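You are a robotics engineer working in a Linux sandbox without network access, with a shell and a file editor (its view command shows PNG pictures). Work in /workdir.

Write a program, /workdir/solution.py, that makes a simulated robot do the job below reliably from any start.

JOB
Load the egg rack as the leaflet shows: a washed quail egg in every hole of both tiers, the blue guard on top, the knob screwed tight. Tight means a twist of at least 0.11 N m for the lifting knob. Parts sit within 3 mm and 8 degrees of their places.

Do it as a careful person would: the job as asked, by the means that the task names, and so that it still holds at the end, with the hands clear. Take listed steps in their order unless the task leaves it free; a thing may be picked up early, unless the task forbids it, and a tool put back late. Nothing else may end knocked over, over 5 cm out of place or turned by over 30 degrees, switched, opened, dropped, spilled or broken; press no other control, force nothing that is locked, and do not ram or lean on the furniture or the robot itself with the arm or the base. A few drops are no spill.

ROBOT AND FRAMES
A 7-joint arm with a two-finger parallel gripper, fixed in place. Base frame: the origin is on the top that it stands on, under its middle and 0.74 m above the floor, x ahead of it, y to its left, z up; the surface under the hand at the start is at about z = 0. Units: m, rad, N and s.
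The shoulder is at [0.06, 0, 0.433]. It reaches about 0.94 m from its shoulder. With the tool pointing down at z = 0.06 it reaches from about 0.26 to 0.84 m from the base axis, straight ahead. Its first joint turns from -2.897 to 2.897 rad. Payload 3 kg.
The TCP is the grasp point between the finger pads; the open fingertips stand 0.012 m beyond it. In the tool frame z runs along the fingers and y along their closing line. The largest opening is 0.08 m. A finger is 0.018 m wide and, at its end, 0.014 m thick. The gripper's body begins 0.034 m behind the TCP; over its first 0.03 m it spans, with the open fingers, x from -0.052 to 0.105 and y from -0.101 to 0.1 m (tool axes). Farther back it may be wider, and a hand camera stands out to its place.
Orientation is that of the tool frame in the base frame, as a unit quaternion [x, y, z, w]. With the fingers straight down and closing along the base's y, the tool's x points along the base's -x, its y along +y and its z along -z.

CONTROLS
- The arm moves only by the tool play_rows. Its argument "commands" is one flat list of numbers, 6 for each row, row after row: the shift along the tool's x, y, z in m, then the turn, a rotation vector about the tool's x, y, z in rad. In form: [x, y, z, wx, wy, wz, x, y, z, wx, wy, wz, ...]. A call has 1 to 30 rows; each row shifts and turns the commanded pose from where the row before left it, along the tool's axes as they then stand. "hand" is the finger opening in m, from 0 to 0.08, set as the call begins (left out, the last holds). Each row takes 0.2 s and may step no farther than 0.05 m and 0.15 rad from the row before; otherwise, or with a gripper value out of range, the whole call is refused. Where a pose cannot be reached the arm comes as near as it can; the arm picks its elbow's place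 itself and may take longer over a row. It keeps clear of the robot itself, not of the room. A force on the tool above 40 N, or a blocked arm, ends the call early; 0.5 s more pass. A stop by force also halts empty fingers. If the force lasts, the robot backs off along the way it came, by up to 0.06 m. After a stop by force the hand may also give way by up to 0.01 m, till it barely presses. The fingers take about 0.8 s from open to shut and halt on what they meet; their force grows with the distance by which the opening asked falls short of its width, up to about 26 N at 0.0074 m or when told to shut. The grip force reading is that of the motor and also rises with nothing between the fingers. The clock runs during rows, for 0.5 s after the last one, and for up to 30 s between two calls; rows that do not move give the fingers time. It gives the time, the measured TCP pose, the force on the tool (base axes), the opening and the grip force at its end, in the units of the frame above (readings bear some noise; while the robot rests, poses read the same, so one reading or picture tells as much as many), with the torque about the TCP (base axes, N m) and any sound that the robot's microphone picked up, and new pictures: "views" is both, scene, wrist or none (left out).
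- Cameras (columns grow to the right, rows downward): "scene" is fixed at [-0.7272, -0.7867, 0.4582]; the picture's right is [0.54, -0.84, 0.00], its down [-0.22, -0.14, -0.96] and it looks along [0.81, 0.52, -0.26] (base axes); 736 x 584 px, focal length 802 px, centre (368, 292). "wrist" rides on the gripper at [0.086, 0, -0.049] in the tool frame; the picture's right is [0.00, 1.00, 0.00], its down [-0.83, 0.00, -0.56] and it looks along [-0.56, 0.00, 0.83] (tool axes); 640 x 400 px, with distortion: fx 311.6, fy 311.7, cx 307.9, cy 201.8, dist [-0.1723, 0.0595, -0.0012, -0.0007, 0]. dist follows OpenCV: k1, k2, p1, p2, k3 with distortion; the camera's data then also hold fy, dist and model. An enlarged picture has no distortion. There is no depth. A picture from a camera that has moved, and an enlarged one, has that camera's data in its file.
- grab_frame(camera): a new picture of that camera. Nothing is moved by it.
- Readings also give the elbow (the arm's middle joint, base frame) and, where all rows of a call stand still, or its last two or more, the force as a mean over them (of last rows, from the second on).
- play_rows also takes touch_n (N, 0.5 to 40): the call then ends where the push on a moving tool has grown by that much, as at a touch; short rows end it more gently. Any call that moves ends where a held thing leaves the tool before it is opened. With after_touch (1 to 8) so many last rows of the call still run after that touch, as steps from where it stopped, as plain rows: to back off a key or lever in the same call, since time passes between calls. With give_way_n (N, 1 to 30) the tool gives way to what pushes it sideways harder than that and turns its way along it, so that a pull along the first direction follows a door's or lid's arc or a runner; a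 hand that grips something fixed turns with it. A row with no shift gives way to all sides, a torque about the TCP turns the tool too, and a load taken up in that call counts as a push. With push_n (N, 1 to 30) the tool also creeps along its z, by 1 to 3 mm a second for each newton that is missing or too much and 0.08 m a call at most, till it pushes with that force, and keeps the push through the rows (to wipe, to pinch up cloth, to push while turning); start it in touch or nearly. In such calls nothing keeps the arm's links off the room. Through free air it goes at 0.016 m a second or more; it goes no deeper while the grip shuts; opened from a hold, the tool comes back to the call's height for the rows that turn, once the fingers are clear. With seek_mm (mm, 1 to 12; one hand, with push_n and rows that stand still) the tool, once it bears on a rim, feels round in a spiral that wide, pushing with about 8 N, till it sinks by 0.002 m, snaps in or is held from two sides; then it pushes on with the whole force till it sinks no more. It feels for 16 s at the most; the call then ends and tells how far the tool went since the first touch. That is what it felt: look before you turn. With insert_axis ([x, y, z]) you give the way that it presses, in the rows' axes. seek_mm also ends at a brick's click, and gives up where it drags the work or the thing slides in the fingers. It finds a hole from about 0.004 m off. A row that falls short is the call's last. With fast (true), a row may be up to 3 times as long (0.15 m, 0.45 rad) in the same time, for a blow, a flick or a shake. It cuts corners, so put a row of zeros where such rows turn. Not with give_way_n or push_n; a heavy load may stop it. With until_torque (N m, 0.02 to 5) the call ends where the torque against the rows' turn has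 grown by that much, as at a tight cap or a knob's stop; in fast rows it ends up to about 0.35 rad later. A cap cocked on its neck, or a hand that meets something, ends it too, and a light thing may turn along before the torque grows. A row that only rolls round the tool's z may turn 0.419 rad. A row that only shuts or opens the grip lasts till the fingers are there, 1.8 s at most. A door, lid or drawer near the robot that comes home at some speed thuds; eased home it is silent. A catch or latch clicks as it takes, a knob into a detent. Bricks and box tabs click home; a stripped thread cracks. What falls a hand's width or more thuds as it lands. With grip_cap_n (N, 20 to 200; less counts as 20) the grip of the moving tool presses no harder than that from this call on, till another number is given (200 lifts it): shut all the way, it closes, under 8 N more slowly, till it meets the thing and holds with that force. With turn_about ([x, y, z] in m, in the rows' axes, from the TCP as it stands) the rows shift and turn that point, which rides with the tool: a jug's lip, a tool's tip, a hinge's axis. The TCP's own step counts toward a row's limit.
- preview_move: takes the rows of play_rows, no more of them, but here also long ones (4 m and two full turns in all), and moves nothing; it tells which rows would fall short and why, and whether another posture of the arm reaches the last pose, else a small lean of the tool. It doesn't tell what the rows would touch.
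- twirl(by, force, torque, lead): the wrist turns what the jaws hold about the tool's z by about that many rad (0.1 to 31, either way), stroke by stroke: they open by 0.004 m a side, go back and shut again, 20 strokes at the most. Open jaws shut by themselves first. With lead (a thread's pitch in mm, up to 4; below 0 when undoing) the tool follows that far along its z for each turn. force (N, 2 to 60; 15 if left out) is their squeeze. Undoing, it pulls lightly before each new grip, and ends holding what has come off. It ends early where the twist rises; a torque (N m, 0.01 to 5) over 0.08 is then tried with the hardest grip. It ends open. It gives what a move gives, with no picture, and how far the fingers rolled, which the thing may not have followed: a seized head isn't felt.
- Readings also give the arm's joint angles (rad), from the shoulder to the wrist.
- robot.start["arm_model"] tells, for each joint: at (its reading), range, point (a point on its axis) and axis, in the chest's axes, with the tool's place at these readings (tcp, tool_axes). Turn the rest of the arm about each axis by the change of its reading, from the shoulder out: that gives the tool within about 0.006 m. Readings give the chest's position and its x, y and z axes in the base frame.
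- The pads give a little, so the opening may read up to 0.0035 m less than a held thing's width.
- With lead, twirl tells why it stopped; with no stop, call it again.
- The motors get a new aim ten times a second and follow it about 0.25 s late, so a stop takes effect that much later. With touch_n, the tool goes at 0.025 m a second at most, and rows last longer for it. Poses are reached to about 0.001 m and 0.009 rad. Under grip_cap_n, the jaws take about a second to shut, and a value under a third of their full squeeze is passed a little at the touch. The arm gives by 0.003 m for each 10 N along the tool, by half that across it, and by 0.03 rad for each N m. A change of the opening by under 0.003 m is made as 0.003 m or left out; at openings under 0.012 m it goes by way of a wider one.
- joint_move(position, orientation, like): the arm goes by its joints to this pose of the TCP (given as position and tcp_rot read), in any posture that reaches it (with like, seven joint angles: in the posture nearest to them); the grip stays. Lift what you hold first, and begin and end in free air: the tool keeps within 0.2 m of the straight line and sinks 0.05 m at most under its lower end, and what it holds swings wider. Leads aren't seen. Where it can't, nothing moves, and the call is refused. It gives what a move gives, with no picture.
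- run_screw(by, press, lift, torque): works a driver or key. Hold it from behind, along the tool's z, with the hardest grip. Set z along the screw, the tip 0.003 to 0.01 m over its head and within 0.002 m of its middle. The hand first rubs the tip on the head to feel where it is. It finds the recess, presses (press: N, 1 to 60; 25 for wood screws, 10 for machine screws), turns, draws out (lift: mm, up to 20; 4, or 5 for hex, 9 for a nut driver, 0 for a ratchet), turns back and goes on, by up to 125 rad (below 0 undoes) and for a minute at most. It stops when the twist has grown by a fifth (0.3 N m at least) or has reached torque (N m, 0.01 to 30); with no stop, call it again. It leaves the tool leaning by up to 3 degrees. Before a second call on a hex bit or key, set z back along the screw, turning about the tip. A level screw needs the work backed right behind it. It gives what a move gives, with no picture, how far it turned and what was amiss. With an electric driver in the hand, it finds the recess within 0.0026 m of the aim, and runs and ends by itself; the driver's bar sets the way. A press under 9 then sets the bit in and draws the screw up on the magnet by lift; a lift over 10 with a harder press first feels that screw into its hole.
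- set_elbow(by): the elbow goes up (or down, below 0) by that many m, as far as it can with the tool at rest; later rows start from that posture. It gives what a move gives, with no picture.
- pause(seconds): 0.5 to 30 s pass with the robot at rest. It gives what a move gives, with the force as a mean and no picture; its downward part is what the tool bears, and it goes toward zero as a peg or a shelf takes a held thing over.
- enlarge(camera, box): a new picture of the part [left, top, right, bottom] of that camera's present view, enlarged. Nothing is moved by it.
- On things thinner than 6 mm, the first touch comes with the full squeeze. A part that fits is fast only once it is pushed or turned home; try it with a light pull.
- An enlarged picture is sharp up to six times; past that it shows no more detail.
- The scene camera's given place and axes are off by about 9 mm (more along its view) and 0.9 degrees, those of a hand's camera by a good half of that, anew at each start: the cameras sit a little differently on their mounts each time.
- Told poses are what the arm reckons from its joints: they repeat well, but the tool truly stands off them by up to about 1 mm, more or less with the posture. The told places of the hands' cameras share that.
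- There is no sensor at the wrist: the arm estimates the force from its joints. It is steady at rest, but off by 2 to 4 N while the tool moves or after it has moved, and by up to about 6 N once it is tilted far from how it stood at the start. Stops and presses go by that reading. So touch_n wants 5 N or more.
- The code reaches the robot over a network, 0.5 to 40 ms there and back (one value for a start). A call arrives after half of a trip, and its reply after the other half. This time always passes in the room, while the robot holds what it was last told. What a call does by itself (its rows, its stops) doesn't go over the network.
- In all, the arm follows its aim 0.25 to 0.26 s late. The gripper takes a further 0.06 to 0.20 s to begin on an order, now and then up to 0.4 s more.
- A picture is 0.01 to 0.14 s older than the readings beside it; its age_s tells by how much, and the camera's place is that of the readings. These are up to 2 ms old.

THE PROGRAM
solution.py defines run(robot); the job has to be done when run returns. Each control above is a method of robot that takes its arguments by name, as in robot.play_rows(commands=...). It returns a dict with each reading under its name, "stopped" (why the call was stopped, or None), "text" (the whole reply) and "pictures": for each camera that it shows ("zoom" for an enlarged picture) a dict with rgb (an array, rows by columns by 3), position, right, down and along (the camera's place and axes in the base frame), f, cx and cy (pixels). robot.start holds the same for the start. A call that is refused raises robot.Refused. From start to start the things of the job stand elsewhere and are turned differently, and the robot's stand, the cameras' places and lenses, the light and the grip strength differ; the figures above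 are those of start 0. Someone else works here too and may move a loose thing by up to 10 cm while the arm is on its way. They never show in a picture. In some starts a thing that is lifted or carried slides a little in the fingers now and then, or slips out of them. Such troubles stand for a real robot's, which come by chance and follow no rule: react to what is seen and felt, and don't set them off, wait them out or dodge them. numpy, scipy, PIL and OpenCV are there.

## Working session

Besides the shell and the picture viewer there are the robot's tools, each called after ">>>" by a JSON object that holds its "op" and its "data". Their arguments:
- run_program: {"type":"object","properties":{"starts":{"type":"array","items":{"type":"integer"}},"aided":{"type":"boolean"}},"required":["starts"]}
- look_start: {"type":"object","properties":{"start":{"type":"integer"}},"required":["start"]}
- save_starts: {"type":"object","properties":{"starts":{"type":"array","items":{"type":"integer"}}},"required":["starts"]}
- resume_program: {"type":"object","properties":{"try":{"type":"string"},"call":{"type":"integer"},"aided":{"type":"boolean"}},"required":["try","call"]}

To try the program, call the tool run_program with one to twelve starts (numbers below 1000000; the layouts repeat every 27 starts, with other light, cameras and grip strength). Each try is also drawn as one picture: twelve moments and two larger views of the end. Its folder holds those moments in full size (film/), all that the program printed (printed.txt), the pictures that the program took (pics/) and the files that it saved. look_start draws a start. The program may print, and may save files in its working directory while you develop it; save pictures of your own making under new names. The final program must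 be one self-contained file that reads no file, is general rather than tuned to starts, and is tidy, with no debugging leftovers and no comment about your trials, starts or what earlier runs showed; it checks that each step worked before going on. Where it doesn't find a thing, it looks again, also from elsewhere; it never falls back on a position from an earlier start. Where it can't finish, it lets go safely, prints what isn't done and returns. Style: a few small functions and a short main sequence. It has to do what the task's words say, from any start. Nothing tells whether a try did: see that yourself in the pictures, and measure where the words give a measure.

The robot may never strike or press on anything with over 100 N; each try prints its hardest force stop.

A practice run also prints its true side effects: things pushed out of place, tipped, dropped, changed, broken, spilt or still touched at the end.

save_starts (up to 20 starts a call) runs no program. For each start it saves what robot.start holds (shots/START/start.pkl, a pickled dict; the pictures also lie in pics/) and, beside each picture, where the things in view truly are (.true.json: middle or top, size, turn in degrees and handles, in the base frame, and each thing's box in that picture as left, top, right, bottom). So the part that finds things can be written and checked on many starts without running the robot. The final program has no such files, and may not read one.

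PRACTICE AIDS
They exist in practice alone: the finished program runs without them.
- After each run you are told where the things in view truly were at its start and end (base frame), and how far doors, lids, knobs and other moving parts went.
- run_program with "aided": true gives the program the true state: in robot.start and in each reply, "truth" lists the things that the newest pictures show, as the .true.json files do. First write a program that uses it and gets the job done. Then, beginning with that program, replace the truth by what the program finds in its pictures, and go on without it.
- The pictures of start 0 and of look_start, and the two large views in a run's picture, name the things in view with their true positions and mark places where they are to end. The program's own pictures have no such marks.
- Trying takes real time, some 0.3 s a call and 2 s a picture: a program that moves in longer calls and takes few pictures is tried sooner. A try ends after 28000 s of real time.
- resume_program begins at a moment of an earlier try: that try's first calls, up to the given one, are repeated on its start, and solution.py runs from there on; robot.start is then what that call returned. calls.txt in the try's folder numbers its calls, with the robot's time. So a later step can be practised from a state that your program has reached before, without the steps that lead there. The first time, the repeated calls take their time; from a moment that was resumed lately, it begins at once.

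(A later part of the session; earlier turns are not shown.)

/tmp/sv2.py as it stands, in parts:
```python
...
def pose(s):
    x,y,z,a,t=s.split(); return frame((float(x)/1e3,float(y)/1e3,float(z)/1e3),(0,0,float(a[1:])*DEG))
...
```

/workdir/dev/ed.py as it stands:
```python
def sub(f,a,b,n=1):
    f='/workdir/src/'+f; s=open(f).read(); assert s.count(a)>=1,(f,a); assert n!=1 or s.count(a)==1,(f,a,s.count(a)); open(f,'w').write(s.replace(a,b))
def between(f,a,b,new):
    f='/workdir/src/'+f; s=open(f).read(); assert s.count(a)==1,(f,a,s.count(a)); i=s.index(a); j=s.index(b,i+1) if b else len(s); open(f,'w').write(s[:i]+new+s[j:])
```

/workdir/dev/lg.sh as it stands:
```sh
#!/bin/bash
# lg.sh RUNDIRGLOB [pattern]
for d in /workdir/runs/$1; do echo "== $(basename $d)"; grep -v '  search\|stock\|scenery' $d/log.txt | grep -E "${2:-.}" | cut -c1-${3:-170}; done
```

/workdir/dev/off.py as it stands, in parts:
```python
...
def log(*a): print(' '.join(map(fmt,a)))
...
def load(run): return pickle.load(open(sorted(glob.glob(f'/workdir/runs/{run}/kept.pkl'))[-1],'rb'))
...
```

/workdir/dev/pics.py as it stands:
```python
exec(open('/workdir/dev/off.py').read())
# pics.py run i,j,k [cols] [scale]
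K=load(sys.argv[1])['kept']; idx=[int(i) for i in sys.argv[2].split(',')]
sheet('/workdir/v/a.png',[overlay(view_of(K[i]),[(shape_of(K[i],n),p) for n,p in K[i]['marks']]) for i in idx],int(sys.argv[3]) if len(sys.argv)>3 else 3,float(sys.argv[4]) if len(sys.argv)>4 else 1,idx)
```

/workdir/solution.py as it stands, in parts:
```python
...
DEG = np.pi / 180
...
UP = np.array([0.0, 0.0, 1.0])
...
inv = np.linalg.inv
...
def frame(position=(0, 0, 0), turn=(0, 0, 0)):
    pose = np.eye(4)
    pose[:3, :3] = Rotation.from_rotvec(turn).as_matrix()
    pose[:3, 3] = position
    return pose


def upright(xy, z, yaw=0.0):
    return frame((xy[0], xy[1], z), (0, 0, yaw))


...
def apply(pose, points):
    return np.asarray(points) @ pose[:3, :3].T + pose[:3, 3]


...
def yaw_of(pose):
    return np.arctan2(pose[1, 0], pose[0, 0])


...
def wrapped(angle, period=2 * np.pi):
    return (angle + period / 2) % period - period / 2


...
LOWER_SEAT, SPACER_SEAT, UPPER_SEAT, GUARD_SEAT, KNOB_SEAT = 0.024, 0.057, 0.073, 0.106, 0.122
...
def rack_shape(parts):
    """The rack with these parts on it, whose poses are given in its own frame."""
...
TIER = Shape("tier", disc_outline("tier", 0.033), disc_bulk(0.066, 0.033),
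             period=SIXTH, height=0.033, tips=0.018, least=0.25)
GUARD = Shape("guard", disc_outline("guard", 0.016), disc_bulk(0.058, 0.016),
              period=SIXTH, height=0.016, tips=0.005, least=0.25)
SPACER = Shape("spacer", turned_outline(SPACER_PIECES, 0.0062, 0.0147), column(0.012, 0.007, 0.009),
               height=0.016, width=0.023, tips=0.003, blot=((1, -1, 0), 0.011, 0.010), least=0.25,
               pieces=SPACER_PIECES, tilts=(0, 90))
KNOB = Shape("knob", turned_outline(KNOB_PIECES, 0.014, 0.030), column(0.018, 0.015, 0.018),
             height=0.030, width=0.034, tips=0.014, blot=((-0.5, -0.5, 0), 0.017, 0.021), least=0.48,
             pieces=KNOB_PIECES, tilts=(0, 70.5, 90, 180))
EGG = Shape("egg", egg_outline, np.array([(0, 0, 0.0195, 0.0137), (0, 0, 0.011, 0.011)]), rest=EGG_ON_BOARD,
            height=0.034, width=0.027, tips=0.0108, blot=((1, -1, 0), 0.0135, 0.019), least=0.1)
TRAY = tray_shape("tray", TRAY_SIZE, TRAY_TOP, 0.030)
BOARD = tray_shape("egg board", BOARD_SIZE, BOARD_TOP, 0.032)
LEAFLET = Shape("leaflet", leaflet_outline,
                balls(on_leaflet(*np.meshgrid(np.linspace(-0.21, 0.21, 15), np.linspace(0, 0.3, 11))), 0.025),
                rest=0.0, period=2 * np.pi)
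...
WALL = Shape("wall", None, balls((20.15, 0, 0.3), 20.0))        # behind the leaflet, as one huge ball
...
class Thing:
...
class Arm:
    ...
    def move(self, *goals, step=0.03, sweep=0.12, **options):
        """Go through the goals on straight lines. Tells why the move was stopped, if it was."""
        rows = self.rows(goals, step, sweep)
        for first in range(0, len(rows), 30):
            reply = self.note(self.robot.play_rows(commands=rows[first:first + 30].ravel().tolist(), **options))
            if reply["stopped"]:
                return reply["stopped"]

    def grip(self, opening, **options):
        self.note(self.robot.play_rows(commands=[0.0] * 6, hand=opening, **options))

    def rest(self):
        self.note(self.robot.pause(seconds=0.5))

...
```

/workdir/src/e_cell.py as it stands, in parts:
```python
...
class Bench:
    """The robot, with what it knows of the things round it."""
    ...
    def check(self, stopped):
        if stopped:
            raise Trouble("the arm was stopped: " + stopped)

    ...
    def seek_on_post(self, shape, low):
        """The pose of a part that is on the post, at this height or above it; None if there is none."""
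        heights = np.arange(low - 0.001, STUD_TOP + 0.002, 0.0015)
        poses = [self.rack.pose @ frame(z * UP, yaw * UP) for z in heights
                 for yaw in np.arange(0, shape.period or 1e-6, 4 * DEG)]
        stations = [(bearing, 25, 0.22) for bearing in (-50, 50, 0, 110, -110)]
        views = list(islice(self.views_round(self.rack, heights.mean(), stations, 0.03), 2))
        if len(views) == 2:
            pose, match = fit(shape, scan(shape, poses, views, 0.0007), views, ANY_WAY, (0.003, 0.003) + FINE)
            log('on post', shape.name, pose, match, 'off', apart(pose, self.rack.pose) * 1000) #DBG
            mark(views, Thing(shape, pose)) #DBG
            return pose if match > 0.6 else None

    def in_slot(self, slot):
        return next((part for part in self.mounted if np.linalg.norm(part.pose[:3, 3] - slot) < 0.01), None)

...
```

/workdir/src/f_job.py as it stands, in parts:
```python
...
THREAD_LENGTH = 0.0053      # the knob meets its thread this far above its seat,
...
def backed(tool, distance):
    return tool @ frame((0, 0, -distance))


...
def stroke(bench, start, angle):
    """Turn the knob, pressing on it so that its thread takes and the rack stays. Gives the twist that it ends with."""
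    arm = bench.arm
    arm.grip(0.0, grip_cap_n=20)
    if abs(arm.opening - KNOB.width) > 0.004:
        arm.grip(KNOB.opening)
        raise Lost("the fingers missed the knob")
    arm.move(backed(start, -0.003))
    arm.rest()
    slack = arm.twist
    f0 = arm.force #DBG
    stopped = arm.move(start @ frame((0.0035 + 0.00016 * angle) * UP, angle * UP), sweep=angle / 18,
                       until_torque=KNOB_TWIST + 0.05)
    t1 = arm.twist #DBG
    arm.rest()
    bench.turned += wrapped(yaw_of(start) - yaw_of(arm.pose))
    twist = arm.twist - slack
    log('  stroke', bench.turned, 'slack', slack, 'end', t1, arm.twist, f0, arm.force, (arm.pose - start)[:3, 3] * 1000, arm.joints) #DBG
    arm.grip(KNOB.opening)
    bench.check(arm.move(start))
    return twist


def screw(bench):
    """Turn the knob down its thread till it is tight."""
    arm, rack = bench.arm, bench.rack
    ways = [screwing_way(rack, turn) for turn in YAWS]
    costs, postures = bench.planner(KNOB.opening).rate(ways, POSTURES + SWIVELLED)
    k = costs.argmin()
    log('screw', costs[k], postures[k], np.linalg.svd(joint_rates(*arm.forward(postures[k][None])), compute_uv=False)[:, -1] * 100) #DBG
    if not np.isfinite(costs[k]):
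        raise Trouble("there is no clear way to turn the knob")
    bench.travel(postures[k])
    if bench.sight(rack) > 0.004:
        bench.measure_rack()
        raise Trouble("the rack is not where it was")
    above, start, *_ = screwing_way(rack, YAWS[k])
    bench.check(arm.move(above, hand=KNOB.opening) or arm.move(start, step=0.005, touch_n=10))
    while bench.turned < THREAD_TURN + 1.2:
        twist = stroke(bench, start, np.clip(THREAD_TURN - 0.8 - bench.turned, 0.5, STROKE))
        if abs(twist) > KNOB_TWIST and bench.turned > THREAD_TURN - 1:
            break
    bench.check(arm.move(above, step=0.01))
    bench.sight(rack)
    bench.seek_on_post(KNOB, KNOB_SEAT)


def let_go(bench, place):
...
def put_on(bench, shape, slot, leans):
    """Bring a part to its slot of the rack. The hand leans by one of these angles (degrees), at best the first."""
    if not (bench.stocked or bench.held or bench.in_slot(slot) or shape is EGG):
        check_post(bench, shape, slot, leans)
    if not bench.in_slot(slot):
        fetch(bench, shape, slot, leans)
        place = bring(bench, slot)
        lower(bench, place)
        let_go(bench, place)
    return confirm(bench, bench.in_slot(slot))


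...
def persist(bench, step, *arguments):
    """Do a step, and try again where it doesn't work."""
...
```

```bash
cd /workdir && dev/lg.sh '041_start57' 'screw|stroke|NOTE|TROUBLE|post|sight rack' 200 | tail -42; dev/lg.sh '041_start102' 'screw|stroke|NOTE|TROUBLE|post|sight rack' 200 | tail -28
```

```text
196 sight rack (463.2 278.7 0.0 y-27.4 t0.0) match 0.74 moved 0.71 pic 47
201 NOTE play_rows ["stopped in row 11: touch [463.10 279.50 122.60]
237 sight rack (462.9 278.9 0.0 y-27.8 t0.0) match 0.82 moved 0.38 pic 52
242 NOTE play_rows ["stopped in row 5: touch [462.60 278.50 153.50]
247 screw 0.50 [0.61 0.21 0.00 2.43 0.00 0.50 -0.79] [10.52]
250 sight rack (463.0 278.9 0.0 y-27.9 t0.0) match 0.81 moved 0.13 pic 55
259   stroke 2.00 slack 0.29 end 0.39 0.39 [-4.30 -2.00 8.30] [-4.40 -5.10 16.40] [-0.29 -0.25 -0.90] [1.05 0.44 -0.38 2.39 0.46 0.36 0.87]
266   stroke 4.00 slack -0.01 end 0.12 0.11 [0.10 2.10 -3.60] [0.30 -1.20 -6.80] [0.51 -0.75 -4.70] [1.04 0.45 -0.37 2.39 0.46 0.36 0.87]
273   stroke 6.00 slack 0.08 end 0.03 0.03 [-1.50 -5.70 12.90] [-3.20 -7.10 21.10] [1.41 -1.05 -0.50] [1.05 0.44 -0.39 2.39 0.46 0.37 0.87]
280   stroke 8.00 slack -0.04 end 0.01 0.01 [0.00 -0.40 -11.60] [-0.40 -0.80 -12.50] [0.21 0.65 -2.90] [1.03 0.45 -0.36 2.39 0.45 0.37 0.88]
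287   stroke 9.99 slack 0.09 end 0.09 0.09 [-10.30 -0.20 11.90] [-13.50 0.30 21.80] [0.01 0.95 -0.50] [1.07 0.45 -0.40 2.39 0.46 0.37 0.88]
294   stroke 11.99 slack 0.09 end -0.05 -0.05 [0.00 0.00 -12.00] [0.70 -0.40 -10.80] [-0.59 -0.45 -3.10] [1.04 0.45 -0.37 2.39 0.46 0.37 0.88]
301   stroke 13.99 slack 0.12 end 0.19 0.20 [1.90 -5.20 13.90] [5.20 -11.10 21.70] [1.61 -1.95 -0.80] [1.04 0.44 -0.38 2.39 0.46 0.36 0.88]
308   stroke 15.99 slack 0.12 end 0.04 0.07 [-0.50 -1.20 -12.10] [1.20 -0.50 -11.50] [-0.39 0.15 -2.60] [1.03 0.44 -0.36 2.40 0.45 0.36 0.89]
315   stroke 18.00 slack 0.06 end 0.13 0.11 [-11.50 -0.90 14.50] [-11.70 -11.30 25.20] [1.11 -2.95 -0.50] [1.06 0.44 -0.39 2.39 0.46 0.38 0.88]
322   stroke 20.00 slack -0.01 end 0.14 0.16 [-0.50 -1.70 -11.20] [-0.20 -0.40 -13.00] [-0.59 0.25 -3.90] [1.05 0.45 -0.38 2.39 0.46 0.36 0.89]
328 NOTE play_rows ['stopped in row 6: the torque grew by the amount asked [461.20 280.10 150.20]
329   stroke 20.41 slack -0.01 end 0.08 0.07 [-12.00 0.00 14.70] [-3.60 -0.20 0.10] [-1.79 1.15 1.20] [0.69 0.39 -0.07 2.42 0.10 0.33 -0.45]
336   stroke 22.41 slack 0.17 end 0.06 0.05 [-9.80 -1.20 7.20] [-7.90 5.60 16.80] [2.11 3.05 0.00] [1.05 0.44 -0.38 2.39 0.45 0.36 0.89]
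343   stroke 24.41 slack 0.21 end -0.03 -0.04 [-3.40 -1.20 -5.90] [-0.30 -0.60 -12.40] [1.81 1.35 -4.50] [1.00 0.45 -0.33 2.39 0.45 0.35 0.88]
350   stroke 26.40 slack -0.09 end 0.01 -0.01 [10.60 -5.20 15.80] [13.80 1.70 25.30] [0.91 3.45 -0.60] [1.02 0.44 -0.35 2.39 0.45 0.36 0.88]
354 TROUBLE the fingers missed the knob
357 screw 0.53 [0.61 0.21 0.00 2.43 0.00 0.50 -0.27] [10.52]
361 sight rack (448.1 281.1 0.0 y-29.1 t0.0) match 0.50 moved 15.07 pic 57
373 post (448.0 280.7 0.0 y-2.4 t0.0) 0.82 pic 59,60,61
373 TROUBLE the rack is not where it was
376 screw 0.53 [0.63 0.19 0.00 2.47 0.00 0.48 -1.12] [10.19]
379 sight rack (448.2 280.9 0.0 y-2.4 t0.0) match 0.80 moved 0.29 pic 63
386   stroke 28.40 slack 0.13 end 0.10 0.10 [-4.50 -1.20 7.70] [-7.30 -3.70 13.10] [-0.02 -0.39 -1.10] [1.04 0.42 -0.35 2.43 0.43 0.34 0.57]
393   stroke 30.39 slack -0.01 end 0.03 0.02 [-3.30 -0.80 -3.90] [-1.20 -0.40 -12.60] [1.08 -0.09 -4.60] [1.02 0.43 -0.33 2.43 0.42 0.33 0.57]
399 NOTE play_rows ['stopped in row 18: the torque grew by the amount asked [449.40 281.10 148.00]
400   stroke 32.15 slack -0.03 end 0.35 0.35 [1.90 -1.80 12.80] [-0.20 0.80 -0.90] [1.18 0.21 -1.00] [0.98 0.41 -0.30 2.43 0.37 0.33 0.36]
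407   stroke 34.14 slack 0.07 end 0.02 0.04 [3.10 -0.10 6.50] [5.30 -1.70 13.80] [1.38 0.11 -0.40] [1.04 0.42 -0.35 2.43 0.43 0.35 0.56]
413 NOTE play_rows ['stopped in row 15: the torque grew by the amount asked [448.20 280.70 142.70]
414   stroke 35.66 slack 0.00 end 0.20 0.18 [3.20 0.50 -5.30] [1.30 -2.30 -1.40] [-0.02 -0.19 -6.30] [0.91 0.41 -0.24 2.43 0.34 0.32 0.15]
421   stroke 36.69 slack -0.09 end 0.01 0.02 [-5.10 -0.60 4.60] [-2.10 -6.80 9.20] [1.18 -0.79 -1.30] [0.81 0.39 -0.16 2.44 0.19 0.32 -0.23]
430   stroke 37.19 slack -0.03 end 0.07 0.07 [-2.60 3.30 -0.70] [2.90 1.70 1.90] [1.08 -1.39 -3.00] [0.67 0.39 -0.04 2.45 0.04 0.29 -0.65]
439   stroke 37.70 slack 0.11 end 0.09 0.07 [6.90 -2.70 6.80] [10.80 -5.40 13.20] [2.28 0.51 0.10] [0.66 0.38 -0.03 2.44 0.02 0.31 -0.63]
448   stroke 38.20 slack -0.02 end 0.06 0.05 [2.20 2.10 -1.50] [1.00 -1.60 -6.40] [0.68 -1.69 -5.00] [0.63 0.39 -0.01 2.44 0.00 0.30 -0.62]
457   stroke 38.70 slack 0.12 end 0.28 0.28 [5.10 3.00 13.40] [11.10 2.60 16.90] [3.48 0.91 -1.30] [0.62 0.39 0.01 2.44 -0.01 0.31 -0.62]
464 sight rack (451.0 271.0 0.0 y-2.0 t0.0) match 0.51 moved 10.28 pic 64
470 on post knob (451.2 270.9 123.9 y-2.0 t0.1) 0.76 off 0.25 pic 65,66
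317   stroke 13.50 slack -0.15 end -0.06 -0.06 [2.90 -8.20 6.20] [-1.00 1.30 0.20] [-1.11 2.10 -1.40] [0.96 0.30 -0.05 2.62 0.07 0.22 0.73]
324   stroke 15.49 slack -0.06 end 0.21 0.24 [3.40 -6.20 8.10] [6.60 12.60 14.30] [1.09 7.80 0.90] [1.33 0.33 -0.34 2.59 0.43 0.24 1.88]
331   stroke 17.49 slack -0.10 end -0.18 -0.18 [-2.40 0.10 -4.80] [-0.50 0.00 -10.20] [1.29 0.80 -3.70] [1.28 0.33 -0.30 2.60 0.43 0.23 1.88]
337 NOTE play_rows ['stopped in row 13: the torque grew by the amount asked [328.30 331.40 148.70]
338   stroke 18.75 slack -0.31 end 0.06 0.06 [5.20 -13.10 21.90] [2.70 0.10 1.80] [1.69 -0.20 -0.30] [1.11 0.30 -0.17 2.61 0.24 0.24 1.27]
345   stroke 20.74 slack -0.06 end 0.03 -0.03 [4.70 -7.90 11.40] [9.20 -11.00 23.00] [1.39 0.70 -1.10] [1.29 0.32 -0.32 2.60 0.40 0.24 1.90]
351 NOTE play_rows ['stopped in row 5: the torque grew by the amount asked [325.20 331.40 142.10]
352   stroke 21.14 slack -0.25 end 0.03 0.03 [-0.20 -3.00 -1.30] [0.50 -4.80 0.50] [-1.51 -0.30 -6.90] [0.86 0.32 0.03 2.62 0.02 0.19 0.56]
359   stroke 23.14 slack 0.09 end -0.16 -0.18 [5.70 -10.70 11.20] [8.50 -11.00 21.50] [0.79 0.80 0.60] [1.28 0.32 -0.31 2.61 0.42 0.25 1.89]
366   stroke 25.14 slack -0.01 end 0.01 -0.01 [0.10 0.30 -6.90] [-0.30 0.10 -12.60] [-0.81 0.60 -6.40] [1.32 0.34 -0.33 2.60 0.44 0.24 1.88]
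372 NOTE play_rows ['stopped in row 19: the torque grew by the amount asked [324.80 326.40 147.00]
373   stroke 26.99 slack -0.08 end 0.08 0.07 [-12.30 5.70 15.50] [-4.30 -1.80 3.10] [-1.81 -5.20 -2.00] [1.27 0.31 -0.30 2.62 0.41 0.26 1.74]
380   stroke 28.99 slack -0.03 end 0.15 0.13 [-4.00 6.20 10.40] [-15.50 -6.90 26.70] [-1.81 -3.90 -1.10] [1.31 0.32 -0.33 2.61 0.45 0.25 1.85]
387   stroke 30.98 slack -0.05 end -0.07 -0.07 [-0.50 4.80 -3.50] [1.00 0.90 -10.70] [-0.31 -1.70 -6.80] [1.26 0.34 -0.29 2.60 0.42 0.24 1.88]
394   stroke 32.99 slack 0.08 end -0.06 -0.09 [-15.20 10.40 20.90] [-7.00 14.40 29.60] [2.79 3.10 -1.00] [1.34 0.34 -0.36 2.58 0.46 0.27 1.86]
398 TROUBLE the fingers missed the knob
401 screw 0.64 [0.89 0.07 0.00 2.65 0.00 0.42 0.19] [8.82]
405 sight rack (333.5 326.7 0.0 y-19.2 t0.0) match 0.47 moved 8.42 pic 56
417 post (333.3 326.4 0.0 y2.4 t0.0) 0.82 pic 58,59,60
417 TROUBLE the rack is not where it was
420 screw 0.60 [0.87 0.07 0.00 2.65 0.00 0.42 -0.70] [8.83]
423 sight rack (333.0 326.6 0.0 y2.3 t0.0) match 0.86 moved 0.40 pic 62
430   stroke 34.98 slack 0.26 end 0.10 0.13 [-0.30 -0.30 6.70] [-0.70 -1.70 18.70] [0.99 -0.52 -0.90] [1.34 0.33 -0.37 2.60 0.48 0.26 0.95]
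437   stroke 36.70 slack -0.09 end -0.25 -0.24 [2.60 3.10 -4.20] [0.40 -0.20 -8.90] [-1.71 -0.22 -4.50] [1.24 0.33 -0.28 2.61 0.39 0.23 0.74]
445 NOTE play_rows ['stopped in row 7: the torque grew by the amount asked [331.10 326.40 151.70]
446   stroke 36.84 slack -0.15 end 0.19 0.19 [-12.20 -3.50 19.10] [-3.10 -0.50 1.40] [-1.91 -0.22 2.60] [0.85 0.28 0.02 2.62 -0.02 0.23 -0.54]
453 sight rack (330.9 327.0 0.0 y3.7 t0.0) match 0.52 moved 2.13 pic 63
459 on post knob (330.9 325.4 124.0 y3.7 t2.2) 0.84 off 1.61 pic 64,65
```

```bash
cd /workdir && dev/lg.sh '041_*' 'DROPPED|on post|TROUBLE.*(find|post|way|see)' 150 | grep -v 'on post knob (.* 12[2-5]\.' ; for d in runs/026_*; do echo $d $(grep 'lowered knob' $d/log.txt | tail -1 | cut -c1-5); done
```

```text
== 041_start100
 96 DROPPED tier [0.06 -1.23 -5.48]
105 on post tier (332.4 315.4 24.0 y-20.3 t0.1) 0.87 off 0.47 pic 22,23
113 on post spacer (333.5 316.7 49.2 y-20.0 t10.5) 0.45 off 2.02 pic 25,26
215 DROPPED knob [0.38 0.04 -5.07]
224 on post knob (332.5 315.4 127.6 y-19.8 t0.8) 0.73 off 0.51 pic 46,47
== 041_start101
112 DROPPED tier [-0.57 0.23 -13.89]
122 on post tier (342.7 146.0 24.6 y21.4 t0.2) 0.89 off 0.51 pic 27,28
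130 on post spacer (342.3 146.4 43.6 y18.9 t1.2) 0.61 off 0.57 pic 30,31
144 on post spacer (342.0 146.4 45.5 y19.0 t1.9) 0.53 off 0.56 pic 34,35
222 DROPPED guard [1.10 -0.45 -2.69]
231 on post guard (342.1 146.1 105.9 y25.1 t0.1) 0.89 off 0.55 pic 51,52
239 on post knob (341.0 144.7 116.3 y18.9 t2.0) 0.19 off 1.33 pic 54,55
== 041_start102
100 DROPPED tier [-0.44 0.17 -7.54]
109 on post tier (326.5 331.6 24.3 y-17.3 t0.4) 0.92 off 0.31 pic 22,23
117 on post spacer (327.3 333.3 49.7 y-19.7 t9.5) 0.44 off 2.15 pic 25,26
176 DROPPED tier2 [-0.05 -0.28 -20.07]
186 on post tier (326.7 331.2 73.5 y-17.5 t0.1) 0.85 off 0.47 pic 38,39
194 on post guard (325.9 330.4 102.2 y35.1 t7.6) 0.24 off 0.84 pic 41,42
== 041_start103
108 DROPPED tier [-1.34 0.90 -4.06]
118 on post tier (359.2 101.4 24.2 y-0.1 t0.4) 0.88 off 0.70 pic 27,28
126 on post spacer (360.3 101.9 43.3 y-5.3 t3.7) 0.60 off 1.41 pic 30,31
140 on post spacer (359.3 100.9 43.3 y-5.3 t1.7) 0.61 off 1.14 pic 34,35
154 on post spacer (360.6 101.3 52.3 y-5.3 t6.5) 0.36 off 1.80 pic 38,39
261 DROPPED knob [0.06 0.10 -9.54]
272 on post knob (360.0 100.7 127.9 y-5.2 t1.6) 0.74 off 0.64 pic 59,60
== 041_start104
 84 DROPPED tier [0.53 0.54 -20.34]
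 94 on post tier (457.7 -75.0 24.3 y79.6 t0.1) 0.90 off 0.41 pic 22,23
102 on post spacer (457.6 -75.2 56.1 y23.4 t2.2) 0.41 off 0.48 pic 25,26
155 DROPPED tier2 [0.57 -0.59 -3.98]
164 on post tier (457.8 -75.1 73.3 y26.8 t0.1) 0.86 off 0.27 pic 38,39
172 on post guard (457.4 -74.7 124.5 y42.9 t3.4) 0.21 off 0.57 pic 41,42
== 041_start105
147 DROPPED tier2 [-1.67 -0.69 -12.73]
157 on post tier (301.5 219.1 73.5 y-18.8 t0.3) 0.89 off 0.27 pic 30,31
165 on post guard (300.9 218.8 105.2 y-15.2 t0.3) 0.68 off 0.73 pic 33,34
173 on post knob (303.9 215.1 133.7 y-23.5 t11.9) 0.08 off 4.93 pic 36,37
208 TROUBLE can't make out the rack's post
226 TROUBLE can't make out the rack's post
246 TROUBLE can't make out the rack's post
283 TROUBLE can't make out the rack's post
302 TROUBLE can't make out the rack's post
327 TROUBLE can't make out the rack's post
365 TROUBLE can't make out the rack's post
387 TROUBLE can't make out the rack's post
409 TROUBLE can't make out the rack's post
429 TROUBLE can't make out the rack's post
== 041_start106
136 DROPPED spacer [0.43 0.13 -16.09]
146 on post spacer (347.8 154.2 55.5 y-16.8 t0.7) 0.75 off 0.56 pic 31,32
154 on post tier (348.0 154.1 71.2 y-16.2 t0.9) 0.32 off 0.35 pic 34,35
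232 DROPPED knob [-0.41 -0.50 -18.46]
242 on post knob (347.9 153.7 127.3 y-16.9 t0.5) 0.83 off 0.55 pic 51,52
== 041_start107
166 on post guard (389.1 127.5 106.0 y-9.6 t2.6) 0.21 off 0.71 pic 32,33
193 DROPPED guard [-0.32 -0.29 -7.61]
203 on post guard (389.6 127.5 106.1 y-17.3 t0.2) 0.90 off 0.59 pic 41,42
238 DROPPED knob [0.43 -0.19 -0.49]
247 on post knob (390.0 127.7 127.5 y-17.4 t0.8) 0.74 off 0.47 pic 53,54
== 041_start35
 85 DROPPED tier [-0.46 -0.04 -19.63]
 95 on post tier (326.9 -156.5 24.3 y18.7 t0.1) 0.90 off 0.62 pic 22,23
103 on post spacer (327.4 -157.3 44.6 y13.1 t3.6) 0.62 off 1.33 pic 25,26
117 on post spacer (327.6 -155.9 41.5 y13.1 t4.3) 0.55 off 1.40 pic 29,30
171 DROPPED tier2 [-0.40 0.61 -13.62]
181 on post tier (327.0 -156.4 73.3 y16.7 t0.6) 0.80 off 0.23 pic 42,43
189 on post guard (326.4 -155.9 105.9 y21.8 t1.4) 0.49 off 0.74 pic 45,46
== 041_start57
109 DROPPED spacer [0.42 0.46 -19.71]
119 on post spacer (463.2 278.4 55.3 y-27.7 t2.8) 0.72 off 0.37 pic 26,27
127 on post tier (463.7 278.7 76.5 y28.6 t1.4) 0.32 off 0.57 pic 29,30
155 DROPPED tier2 [-0.08 0.55 -21.84]
165 on post tier (462.7 278.6 73.1 y-27.5 t0.0) 0.79 off 0.75 pic 38,39
173 on post guard (462.3 277.5 104.6 y-20.5 t5.4) 0.22 off 0.91 pic 41,42
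== 041_start70
141 DROPPED spacer [0.20 1.34 -10.67]
151 on post spacer (327.6 -153.9 55.8 y-5.6 t5.2) 0.81 off 1.51 pic 31,32
159 on post tier (328.3 -152.0 71.6 y-5.0 t0.9) 0.25 off 0.54 pic 34,35
235 DROPPED knob [-0.21 0.18 -17.95]
246 on post knob (328.7 -151.2 127.4 y-5.5 t2.8) 0.81 off 1.51 pic 51,52
== 041_start98
 83 DROPPED tier [0.57 0.72 -21.51]
 93 on post tier (371.9 75.2 24.2 y-12.0 t0.0) 0.86 off 0.39 pic 22,23
101 on post spacer (371.4 75.5 42.3 y-12.3 t2.0) 0.57 off 0.39 pic 25,26
136 DROPPED spacer [0.08 0.28 -9.31]
146 on post spacer (372.2 75.2 55.6 y-12.0 t1.7) 0.72 off 0.73 pic 34,35
154 on post tier (371.6 75.6 72.3 y-11.7 t0.5) 0.23 off 0.50 pic 37,38
184 on post tier (371.6 75.5 70.0 y-12.0 t0.6) 0.25 off 0.41 pic 44,45
runs/026_start100 726
runs/026_start101 708
runs/026_start102 633
runs/026_start103 619
runs/026_start104 637
runs/026_start105 606
runs/026_start106 685
runs/026_start107
runs/026_start35 883
runs/026_start57 689
runs/026_start70 651
runs/026_start98 617
```

```bash
cd /workdir && python3 dev/pics.py 041_start105 33,34,30,31 && dev/lg.sh 041_start105 . 170 | sed -n '/^157/,/^19/p'
```

```text
157 on post tier (301.5 219.1 73.5 y-18.8 t0.3) 0.89 off 0.27 pic 30,31
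159 placed tier [0.13 -0.29 0.00] 0.67 pic 32
165 on post guard (300.9 218.8 105.2 y-15.2 t0.3) 0.68 off 0.73 pic 33,34
167 placed guard [-0.51 -0.97 0.00] 0.69 pic 35
173 on post knob (303.9 215.1 133.7 y-23.5 t11.9) 0.08 off 4.93 pic 36,37
182 grasp knob 0.83 0.60 (419.6 -134.7 10.0 y0.0 t0.0) yaw 0.00 lean 0.00 [-0.36 0.36 0.00 2.72 0.00 0.07 -0.36] offset 0
187   ways up 0.81 0.48 0.52 0.49
187 sight knob (415.2 -137.6 10.0 y0.0 t0.0) match 0.86 moved 5.36 pic 41
190   at grasp [0.13 -0.69 0.20] [0.50 -1.10 -0.20]
```

View /workdir/v/a.png

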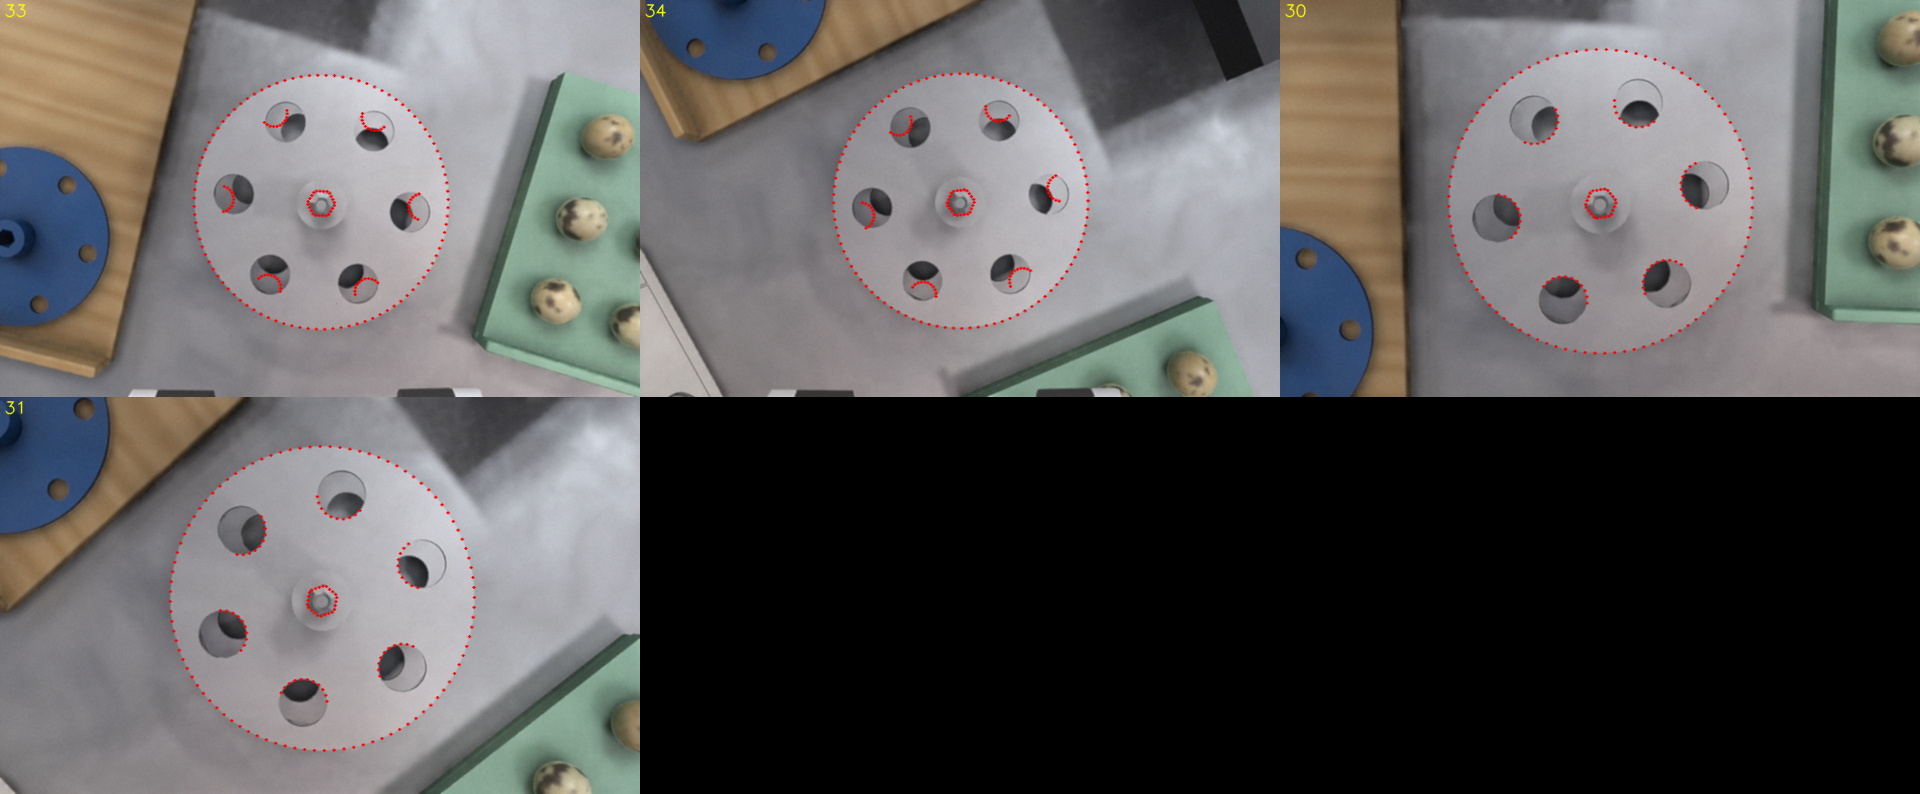

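```bash
cd /workdir && cat > /tmp/e2.py <<'EOF'
exec(open('/workdir/dev/ed.py').read())
sub('e_cell.py', '''[(bearing, 25, 0.22) for bearing in (-50, 50, 0, 110, -110)]''', '''[(bearing, 0, 0.2) for bearing in (-60, 60, 0, 125, -125, 180)]''')
sub('e_cell.py', '''return pose if match > 0.6 else None''', '''return pose if match > 0.6 and pose[2, 3] > low - 0.003 else None''')
sub('f_job.py', '''    if not (bench.stocked or bench.held or bench.in_slot(slot) or shape is EGG):''', '''    if bench.attempt and not (bench.stocked or bench.held or bench.in_slot(slot) or shape is EGG):''')
between('f_job.py', '''    arm.move(backed(start, -0.003))''', '''def screw(bench)''', '''    slack = arm.twist
    f0 = arm.force #DBG
    pressed = backed(start, -0.003)
    stopped = arm.move(pressed, pressed @ frame(0.00016 * angle * UP, angle * UP), sweep=angle / 17.5)
    t1 = arm.twist #DBG
    arm.rest()
    bench.turned += wrapped(yaw_of(start) - yaw_of(arm.pose))
    twist = arm.twist - slack
    log('  stroke', bench.turned, 'slack', slack, 'end', t1, arm.twist, f0, arm.force, (arm.pose - start)[:3, 3] * 1000, arm.joints) #DBG
    arm.grip(KNOB.opening)
    arm.rest()
    bench.check(arm.move(start))
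    return twist


''')
EOF
python3 /tmp/e2.py; cat > dev/mk_resume.py <<'EOF'
# mk_resume.py : appends a tail to solution.py that rebuilds the bench of the 026 runs at the moment the knob is lowered
exec(open('/workdir/dev/off.py').read())
import re
table=[]
for d in sorted(glob.glob('/workdir/runs/026_start*')):
    L=open(d+'/log.txt').read()
    if 'lowered knob' not in L: continue
    sc={m[1]:[float(x) for x in m.groups()[1:]] for m in re.finditer(r'scenery ([a-z ]+?) \((\S+) (\S+) (\S+) y(\S+)',L)}
    k=[k for k in load(d.split('/')[-1])['kept'] if k['held'] and k['held'][0]=='knob'][-1]
    rack=[[float(x) for x in m.groups()] for m in re.finditer(r'sight rack \((\S+) (\S+) (\S+) y(\S+)',L)][-1]
    table.append(dict(sc=sc,rack=rack,mount=k['mount'].round(6).tolist(),mounted=[(n,p.round(5).tolist()) for n,p in k['mounted']]))
open('/workdir/dev/resume_table.py','w').write('\nTABLE = %r\n'%table)
EOF
python3 dev/mk_resume.py; cat > dev/screw_tail.py <<'EOF'

def truth_line(bench):
    try:
        t = bench.robot.grab_frame(camera='scene')['truth'] + bench.robot.grab_frame(camera='wrist')['truth']
        y = {x['name']: x for x in t}
        a = y['egg rack foot']; b = y.get('lifting knob', dict(centre=[0, 0, 0], yaw=a['yaw']))
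        return 'rack %s %s knob %s rel %.0f eggs %s' % (a['centre'][:2], a['yaw'], b['centre'][2], (b['yaw'] - a['yaw']) % 360, max(x['tilt'] for x in t if 'quail' in x['name']))
    except Exception as e: return 'no truth ' + repr(e)

real_stroke = stroke
def stroke(bench, start, angle):
    if bench.turned == 0: log('  TRUTH', truth_line(bench))
    twist = real_stroke(bench, start, angle)
    if bench.turned > 36.3 or 19 < bench.turned < 21: log('  TRUTH', truth_line(bench))
    return twist

def real_run(robot):
    robot.start['pictures'] = robot.grab_frame(camera='wrist')['pictures']
    bench = Bench(robot)
    row = min(TABLE, key=lambda r: np.linalg.norm(np.array(r['rack'][:2]) / 1000 - bench.arm.pose[:2, 3]))
    P = lambda v: upright(np.array(v[:2]) / 1000, v[2] / 1000, v[3] * DEG)
    shapes = {s.name: s for s in (TIER, GUARD, SPACER, KNOB, EGG)}
    tray, board, leaflet = (Thing(s, P(row['sc'][s.name])) for s in (TRAY, BOARD, LEAFLET))
    bench.scenery = [tray, board, leaflet, Thing(WALL, upright(leaflet.pose[:2, 3], 0.0, yaw_of(board.pose)))]
    bench.mount = np.array(row['mount'])
    bench.mounted = [Thing(shapes[n], np.array(p)) for n, p in row['mounted']]
    bench.rack = Thing(rack_shape(bench.mounted), P(row['rack']))
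    bench.wanted, bench.stocked = [KNOB], True
    slot = (KNOB_SEAT + THREAD_LENGTH) * UP
    place = frame(apply(bench.rack.pose, slot))
    bench.held = Thing(KNOB, inv(bench.arm.pose) @ place)
    let_go(bench, place)
    persist(bench, put_on, KNOB, slot, (0, 40))
    persist(bench, screw)
    print('turned', bench.turned, truth_line(bench))
EOF
cat > dev/b_screw.sh <<'EOF'
cd /workdir; ./build.sh; cat dev/resume_table.py dev/screw_tail.py >> solution.py
EOF
bash dev/b_screw.sh; grep -n 'lowered knob' runs/026_start{103,57}/log.txt; sed -n '618,622p' runs/026_start103/calls.txt | cut -c1-150
```

```text
1681 solution.py
runs/026_start103/log.txt:348:619   lowered knob [0.37 0.44 5.94] [0.90 -1.40 1.10]
runs/026_start57/log.txt:389:689   lowered knob [-0.21 -0.20 0.59] [0.40 -1.20 0.60]
618 729.3 s play_rows
619 730.6 s play_rows
620 746.0 s play_rows
621 813.7 s twirl
622 878.9 s twirl
```

>>> {"op": "resume_program", "data": {"try": "026_start57", "call": 689, "aided": true}}

```text
start 57: the program ran to its end; ended at 1099 s after 166 calls; force stops 0; side effects: none; picture: runs/042_start57/film.png
truly, at the start (base frame, m): egg rack foot middle [0.463, 0.278, 0.067], turned -88.0 degrees; egg tier middle [0.641, 0.237, 0.027], turned 2.0 degrees; washed quail egg middle [0.165, 0.215, 0.03], turned 0.0 degrees; washed quail egg middle [0.217, 0.215, 0.03], turned 90.0 degrees; washed quail egg middle [0.268, 0.216, 0.03], turned -180.0 degrees; washed quail egg middle [0.321, 0.216, 0.03], turned -90.0 degrees; washed quail egg middle [0.165, 0.267, 0.03], turned 0.0 degrees; washed quail egg middle [0.216, 0.267, 0.03], turned 90.0 degrees; egg tier middle [0.801, 0.243, 0.027], turned 2.0 degrees; washed quail egg middle [0.268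, 0.268, 0.03], turned 180.0 degrees; washed quail egg middle [0.32, 0.268, 0.03], turned -90.0 degrees; washed quail egg middle [0.164, 0.319, 0.03], turned 0.0 degrees; washed quail egg middle [0.216, 0.319, 0.03], turned 90.0 degrees; washed quail egg middle [0.268, 0.32, 0.03], turned 180.0 degrees; washed quail egg middle [0.32, 0.32, 0.03], turned -90.0 degrees; orange spacer middle [0.733, 0.377, 0.018], turned 102.0 degrees
truly, at the end (base frame, m): egg rack foot middle [0.464, 0.279, 0.067], turned -89.0 degrees; egg tier middle [0.464, 0.278, 0.041], turned 90.0 degrees; washed quail egg middle [0.504, 0.301, 0.084], turned -100.0 degrees; washed quail egg middle [0.504, 0.258, 0.086], turned 17.0 degrees; washed quail egg middle [0.504, 0.301, 0.035], turned 126.0 degrees; washed quail egg middle [0.424, 0.302, 0.085], turned 177.0 degrees; egg tier middle [0.464, 0.279, 0.089], turned 89.0 degrees; washed quail egg middle [0.463, 0.233, 0.036], turned 176.0 degrees; washed quail egg middle [0.464, 0.235, 0.086], turned -15.0 degrees; washed quail egg middle [0.423, 0.258, 0.085], turned -177.0 degrees; washed quail egg middle [0.503, 0.255, 0.036], turned 129.0 degrees; washed quail egg middle [0.424, 0.256, 0.036], turned 11.0 degrees; blue egg guard middle [0.464, 0.279, 0.114], turned 30.0 degrees; lifting knob middle [0.464, 0.279, 0.137], turned -40.0 degrees; green egg board middle [0.243, 0.271, 0.016], turned 0.0 degrees; tier board middle [0.719, 0.305, 0.016], turned 2.0 degrees
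turned 37.69911511122486 rack [0.464, 0.279] -89.0 knob 0.137 rel 49 eggs 44
mounted 17 real 235 s, cpu 2 s
```

>>> {"op": "resume_program", "data": {"try": "026_start103", "call": 620, "aided": true}}

```text
start 103: the program ran to its end; ended at 773 s after 36 calls; force stops 0; side effects: none; picture: runs/043_start103/film.png
truly, at the start (base frame, m): egg rack foot middle [0.351, 0.077, 0.067], turned -65.0 degrees; egg tier middle [0.256, -0.115, 0.027], turned -90.0 degrees; washed quail egg middle [0.214, 0.378, 0.03], turned -90.0 degrees; washed quail egg middle [0.214, 0.326, 0.03], turned 0.0 degrees; washed quail egg middle [0.214, 0.274, 0.03], turned 90.0 degrees; washed quail egg middle [0.214, 0.222, 0.03], turned 180.0 degrees; washed quail egg middle [0.266, 0.378, 0.03], turned -90.0 degrees; washed quail egg middle [0.266, 0.326, 0.03], turned 0.0 degrees; egg tier middle [0.256, -0.275, 0.027], turned -90.0 degrees; washed quail egg middle [0.266, 0.274, 0.03], turned 90.0 degrees; washed quail egg middle [0.266, 0.222, 0.03], turned 180.0 degrees; washed quail egg middle [0.318, 0.378, 0.03], turned -90.0 degrees; washed quail egg middle [0.318, 0.326, 0.03], turned 0.0 degrees; washed quail egg middle [0.318, 0.274, 0.03], turned 90.0 degrees; washed quail egg middle [0.318, 0.222, 0.03], turned 180.0 degrees; orange spacer middle [0.357, -0.339, 0.018], turned -9.0 degrees
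truly, at the end (base frame, m): egg rack foot middle [0.363, 0.11, 0.067], turned -65.0 degrees; egg tier middle [0.364, 0.11, 0.041], turned 54.0 degrees; washed quail egg middle [0.346, 0.152, 0.085], turned 67.0 degrees; washed quail egg middle [0.409, 0.105, 0.084], turned 178.0 degrees; washed quail egg middle [0.318, 0.115, 0.035], turned 0.0 degrees; washed quail egg middle [0.345, 0.152, 0.036], turned 18.0 degrees; egg tier middle [0.364, 0.11, 0.09], turned -127.0 degrees; washed quail egg middle [0.336, 0.073, 0.085], turned -25.0 degrees; washed quail egg middle [0.382, 0.068, 0.085], turned -175.0 degrees; washed quail egg middle [0.39, 0.148, 0.036], turned -125.0 degrees; washed quail egg middle [0.318, 0.116, 0.085], turned 28.0 degrees; washed quail egg middle [0.391, 0.147, 0.085], turned 15.0 degrees; blue egg guard middle [0.364, 0.11, 0.114], turned -66.0 degrees; lifting knob middle [0.363, 0.11, 0.143], turned 120.0 degrees; green egg board middle [0.269, 0.302, 0.016], turned -90.0 degrees; egg rack leaflet middle [0.592, -0.026, 0.133], turned -88.0 degrees
olution.py", line 1596, in persist
    raise Trouble(reason)
<run_path>.Trouble: there is no clear way to turn the knob

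mounted 17 real 34 s, cpu 3 s
```

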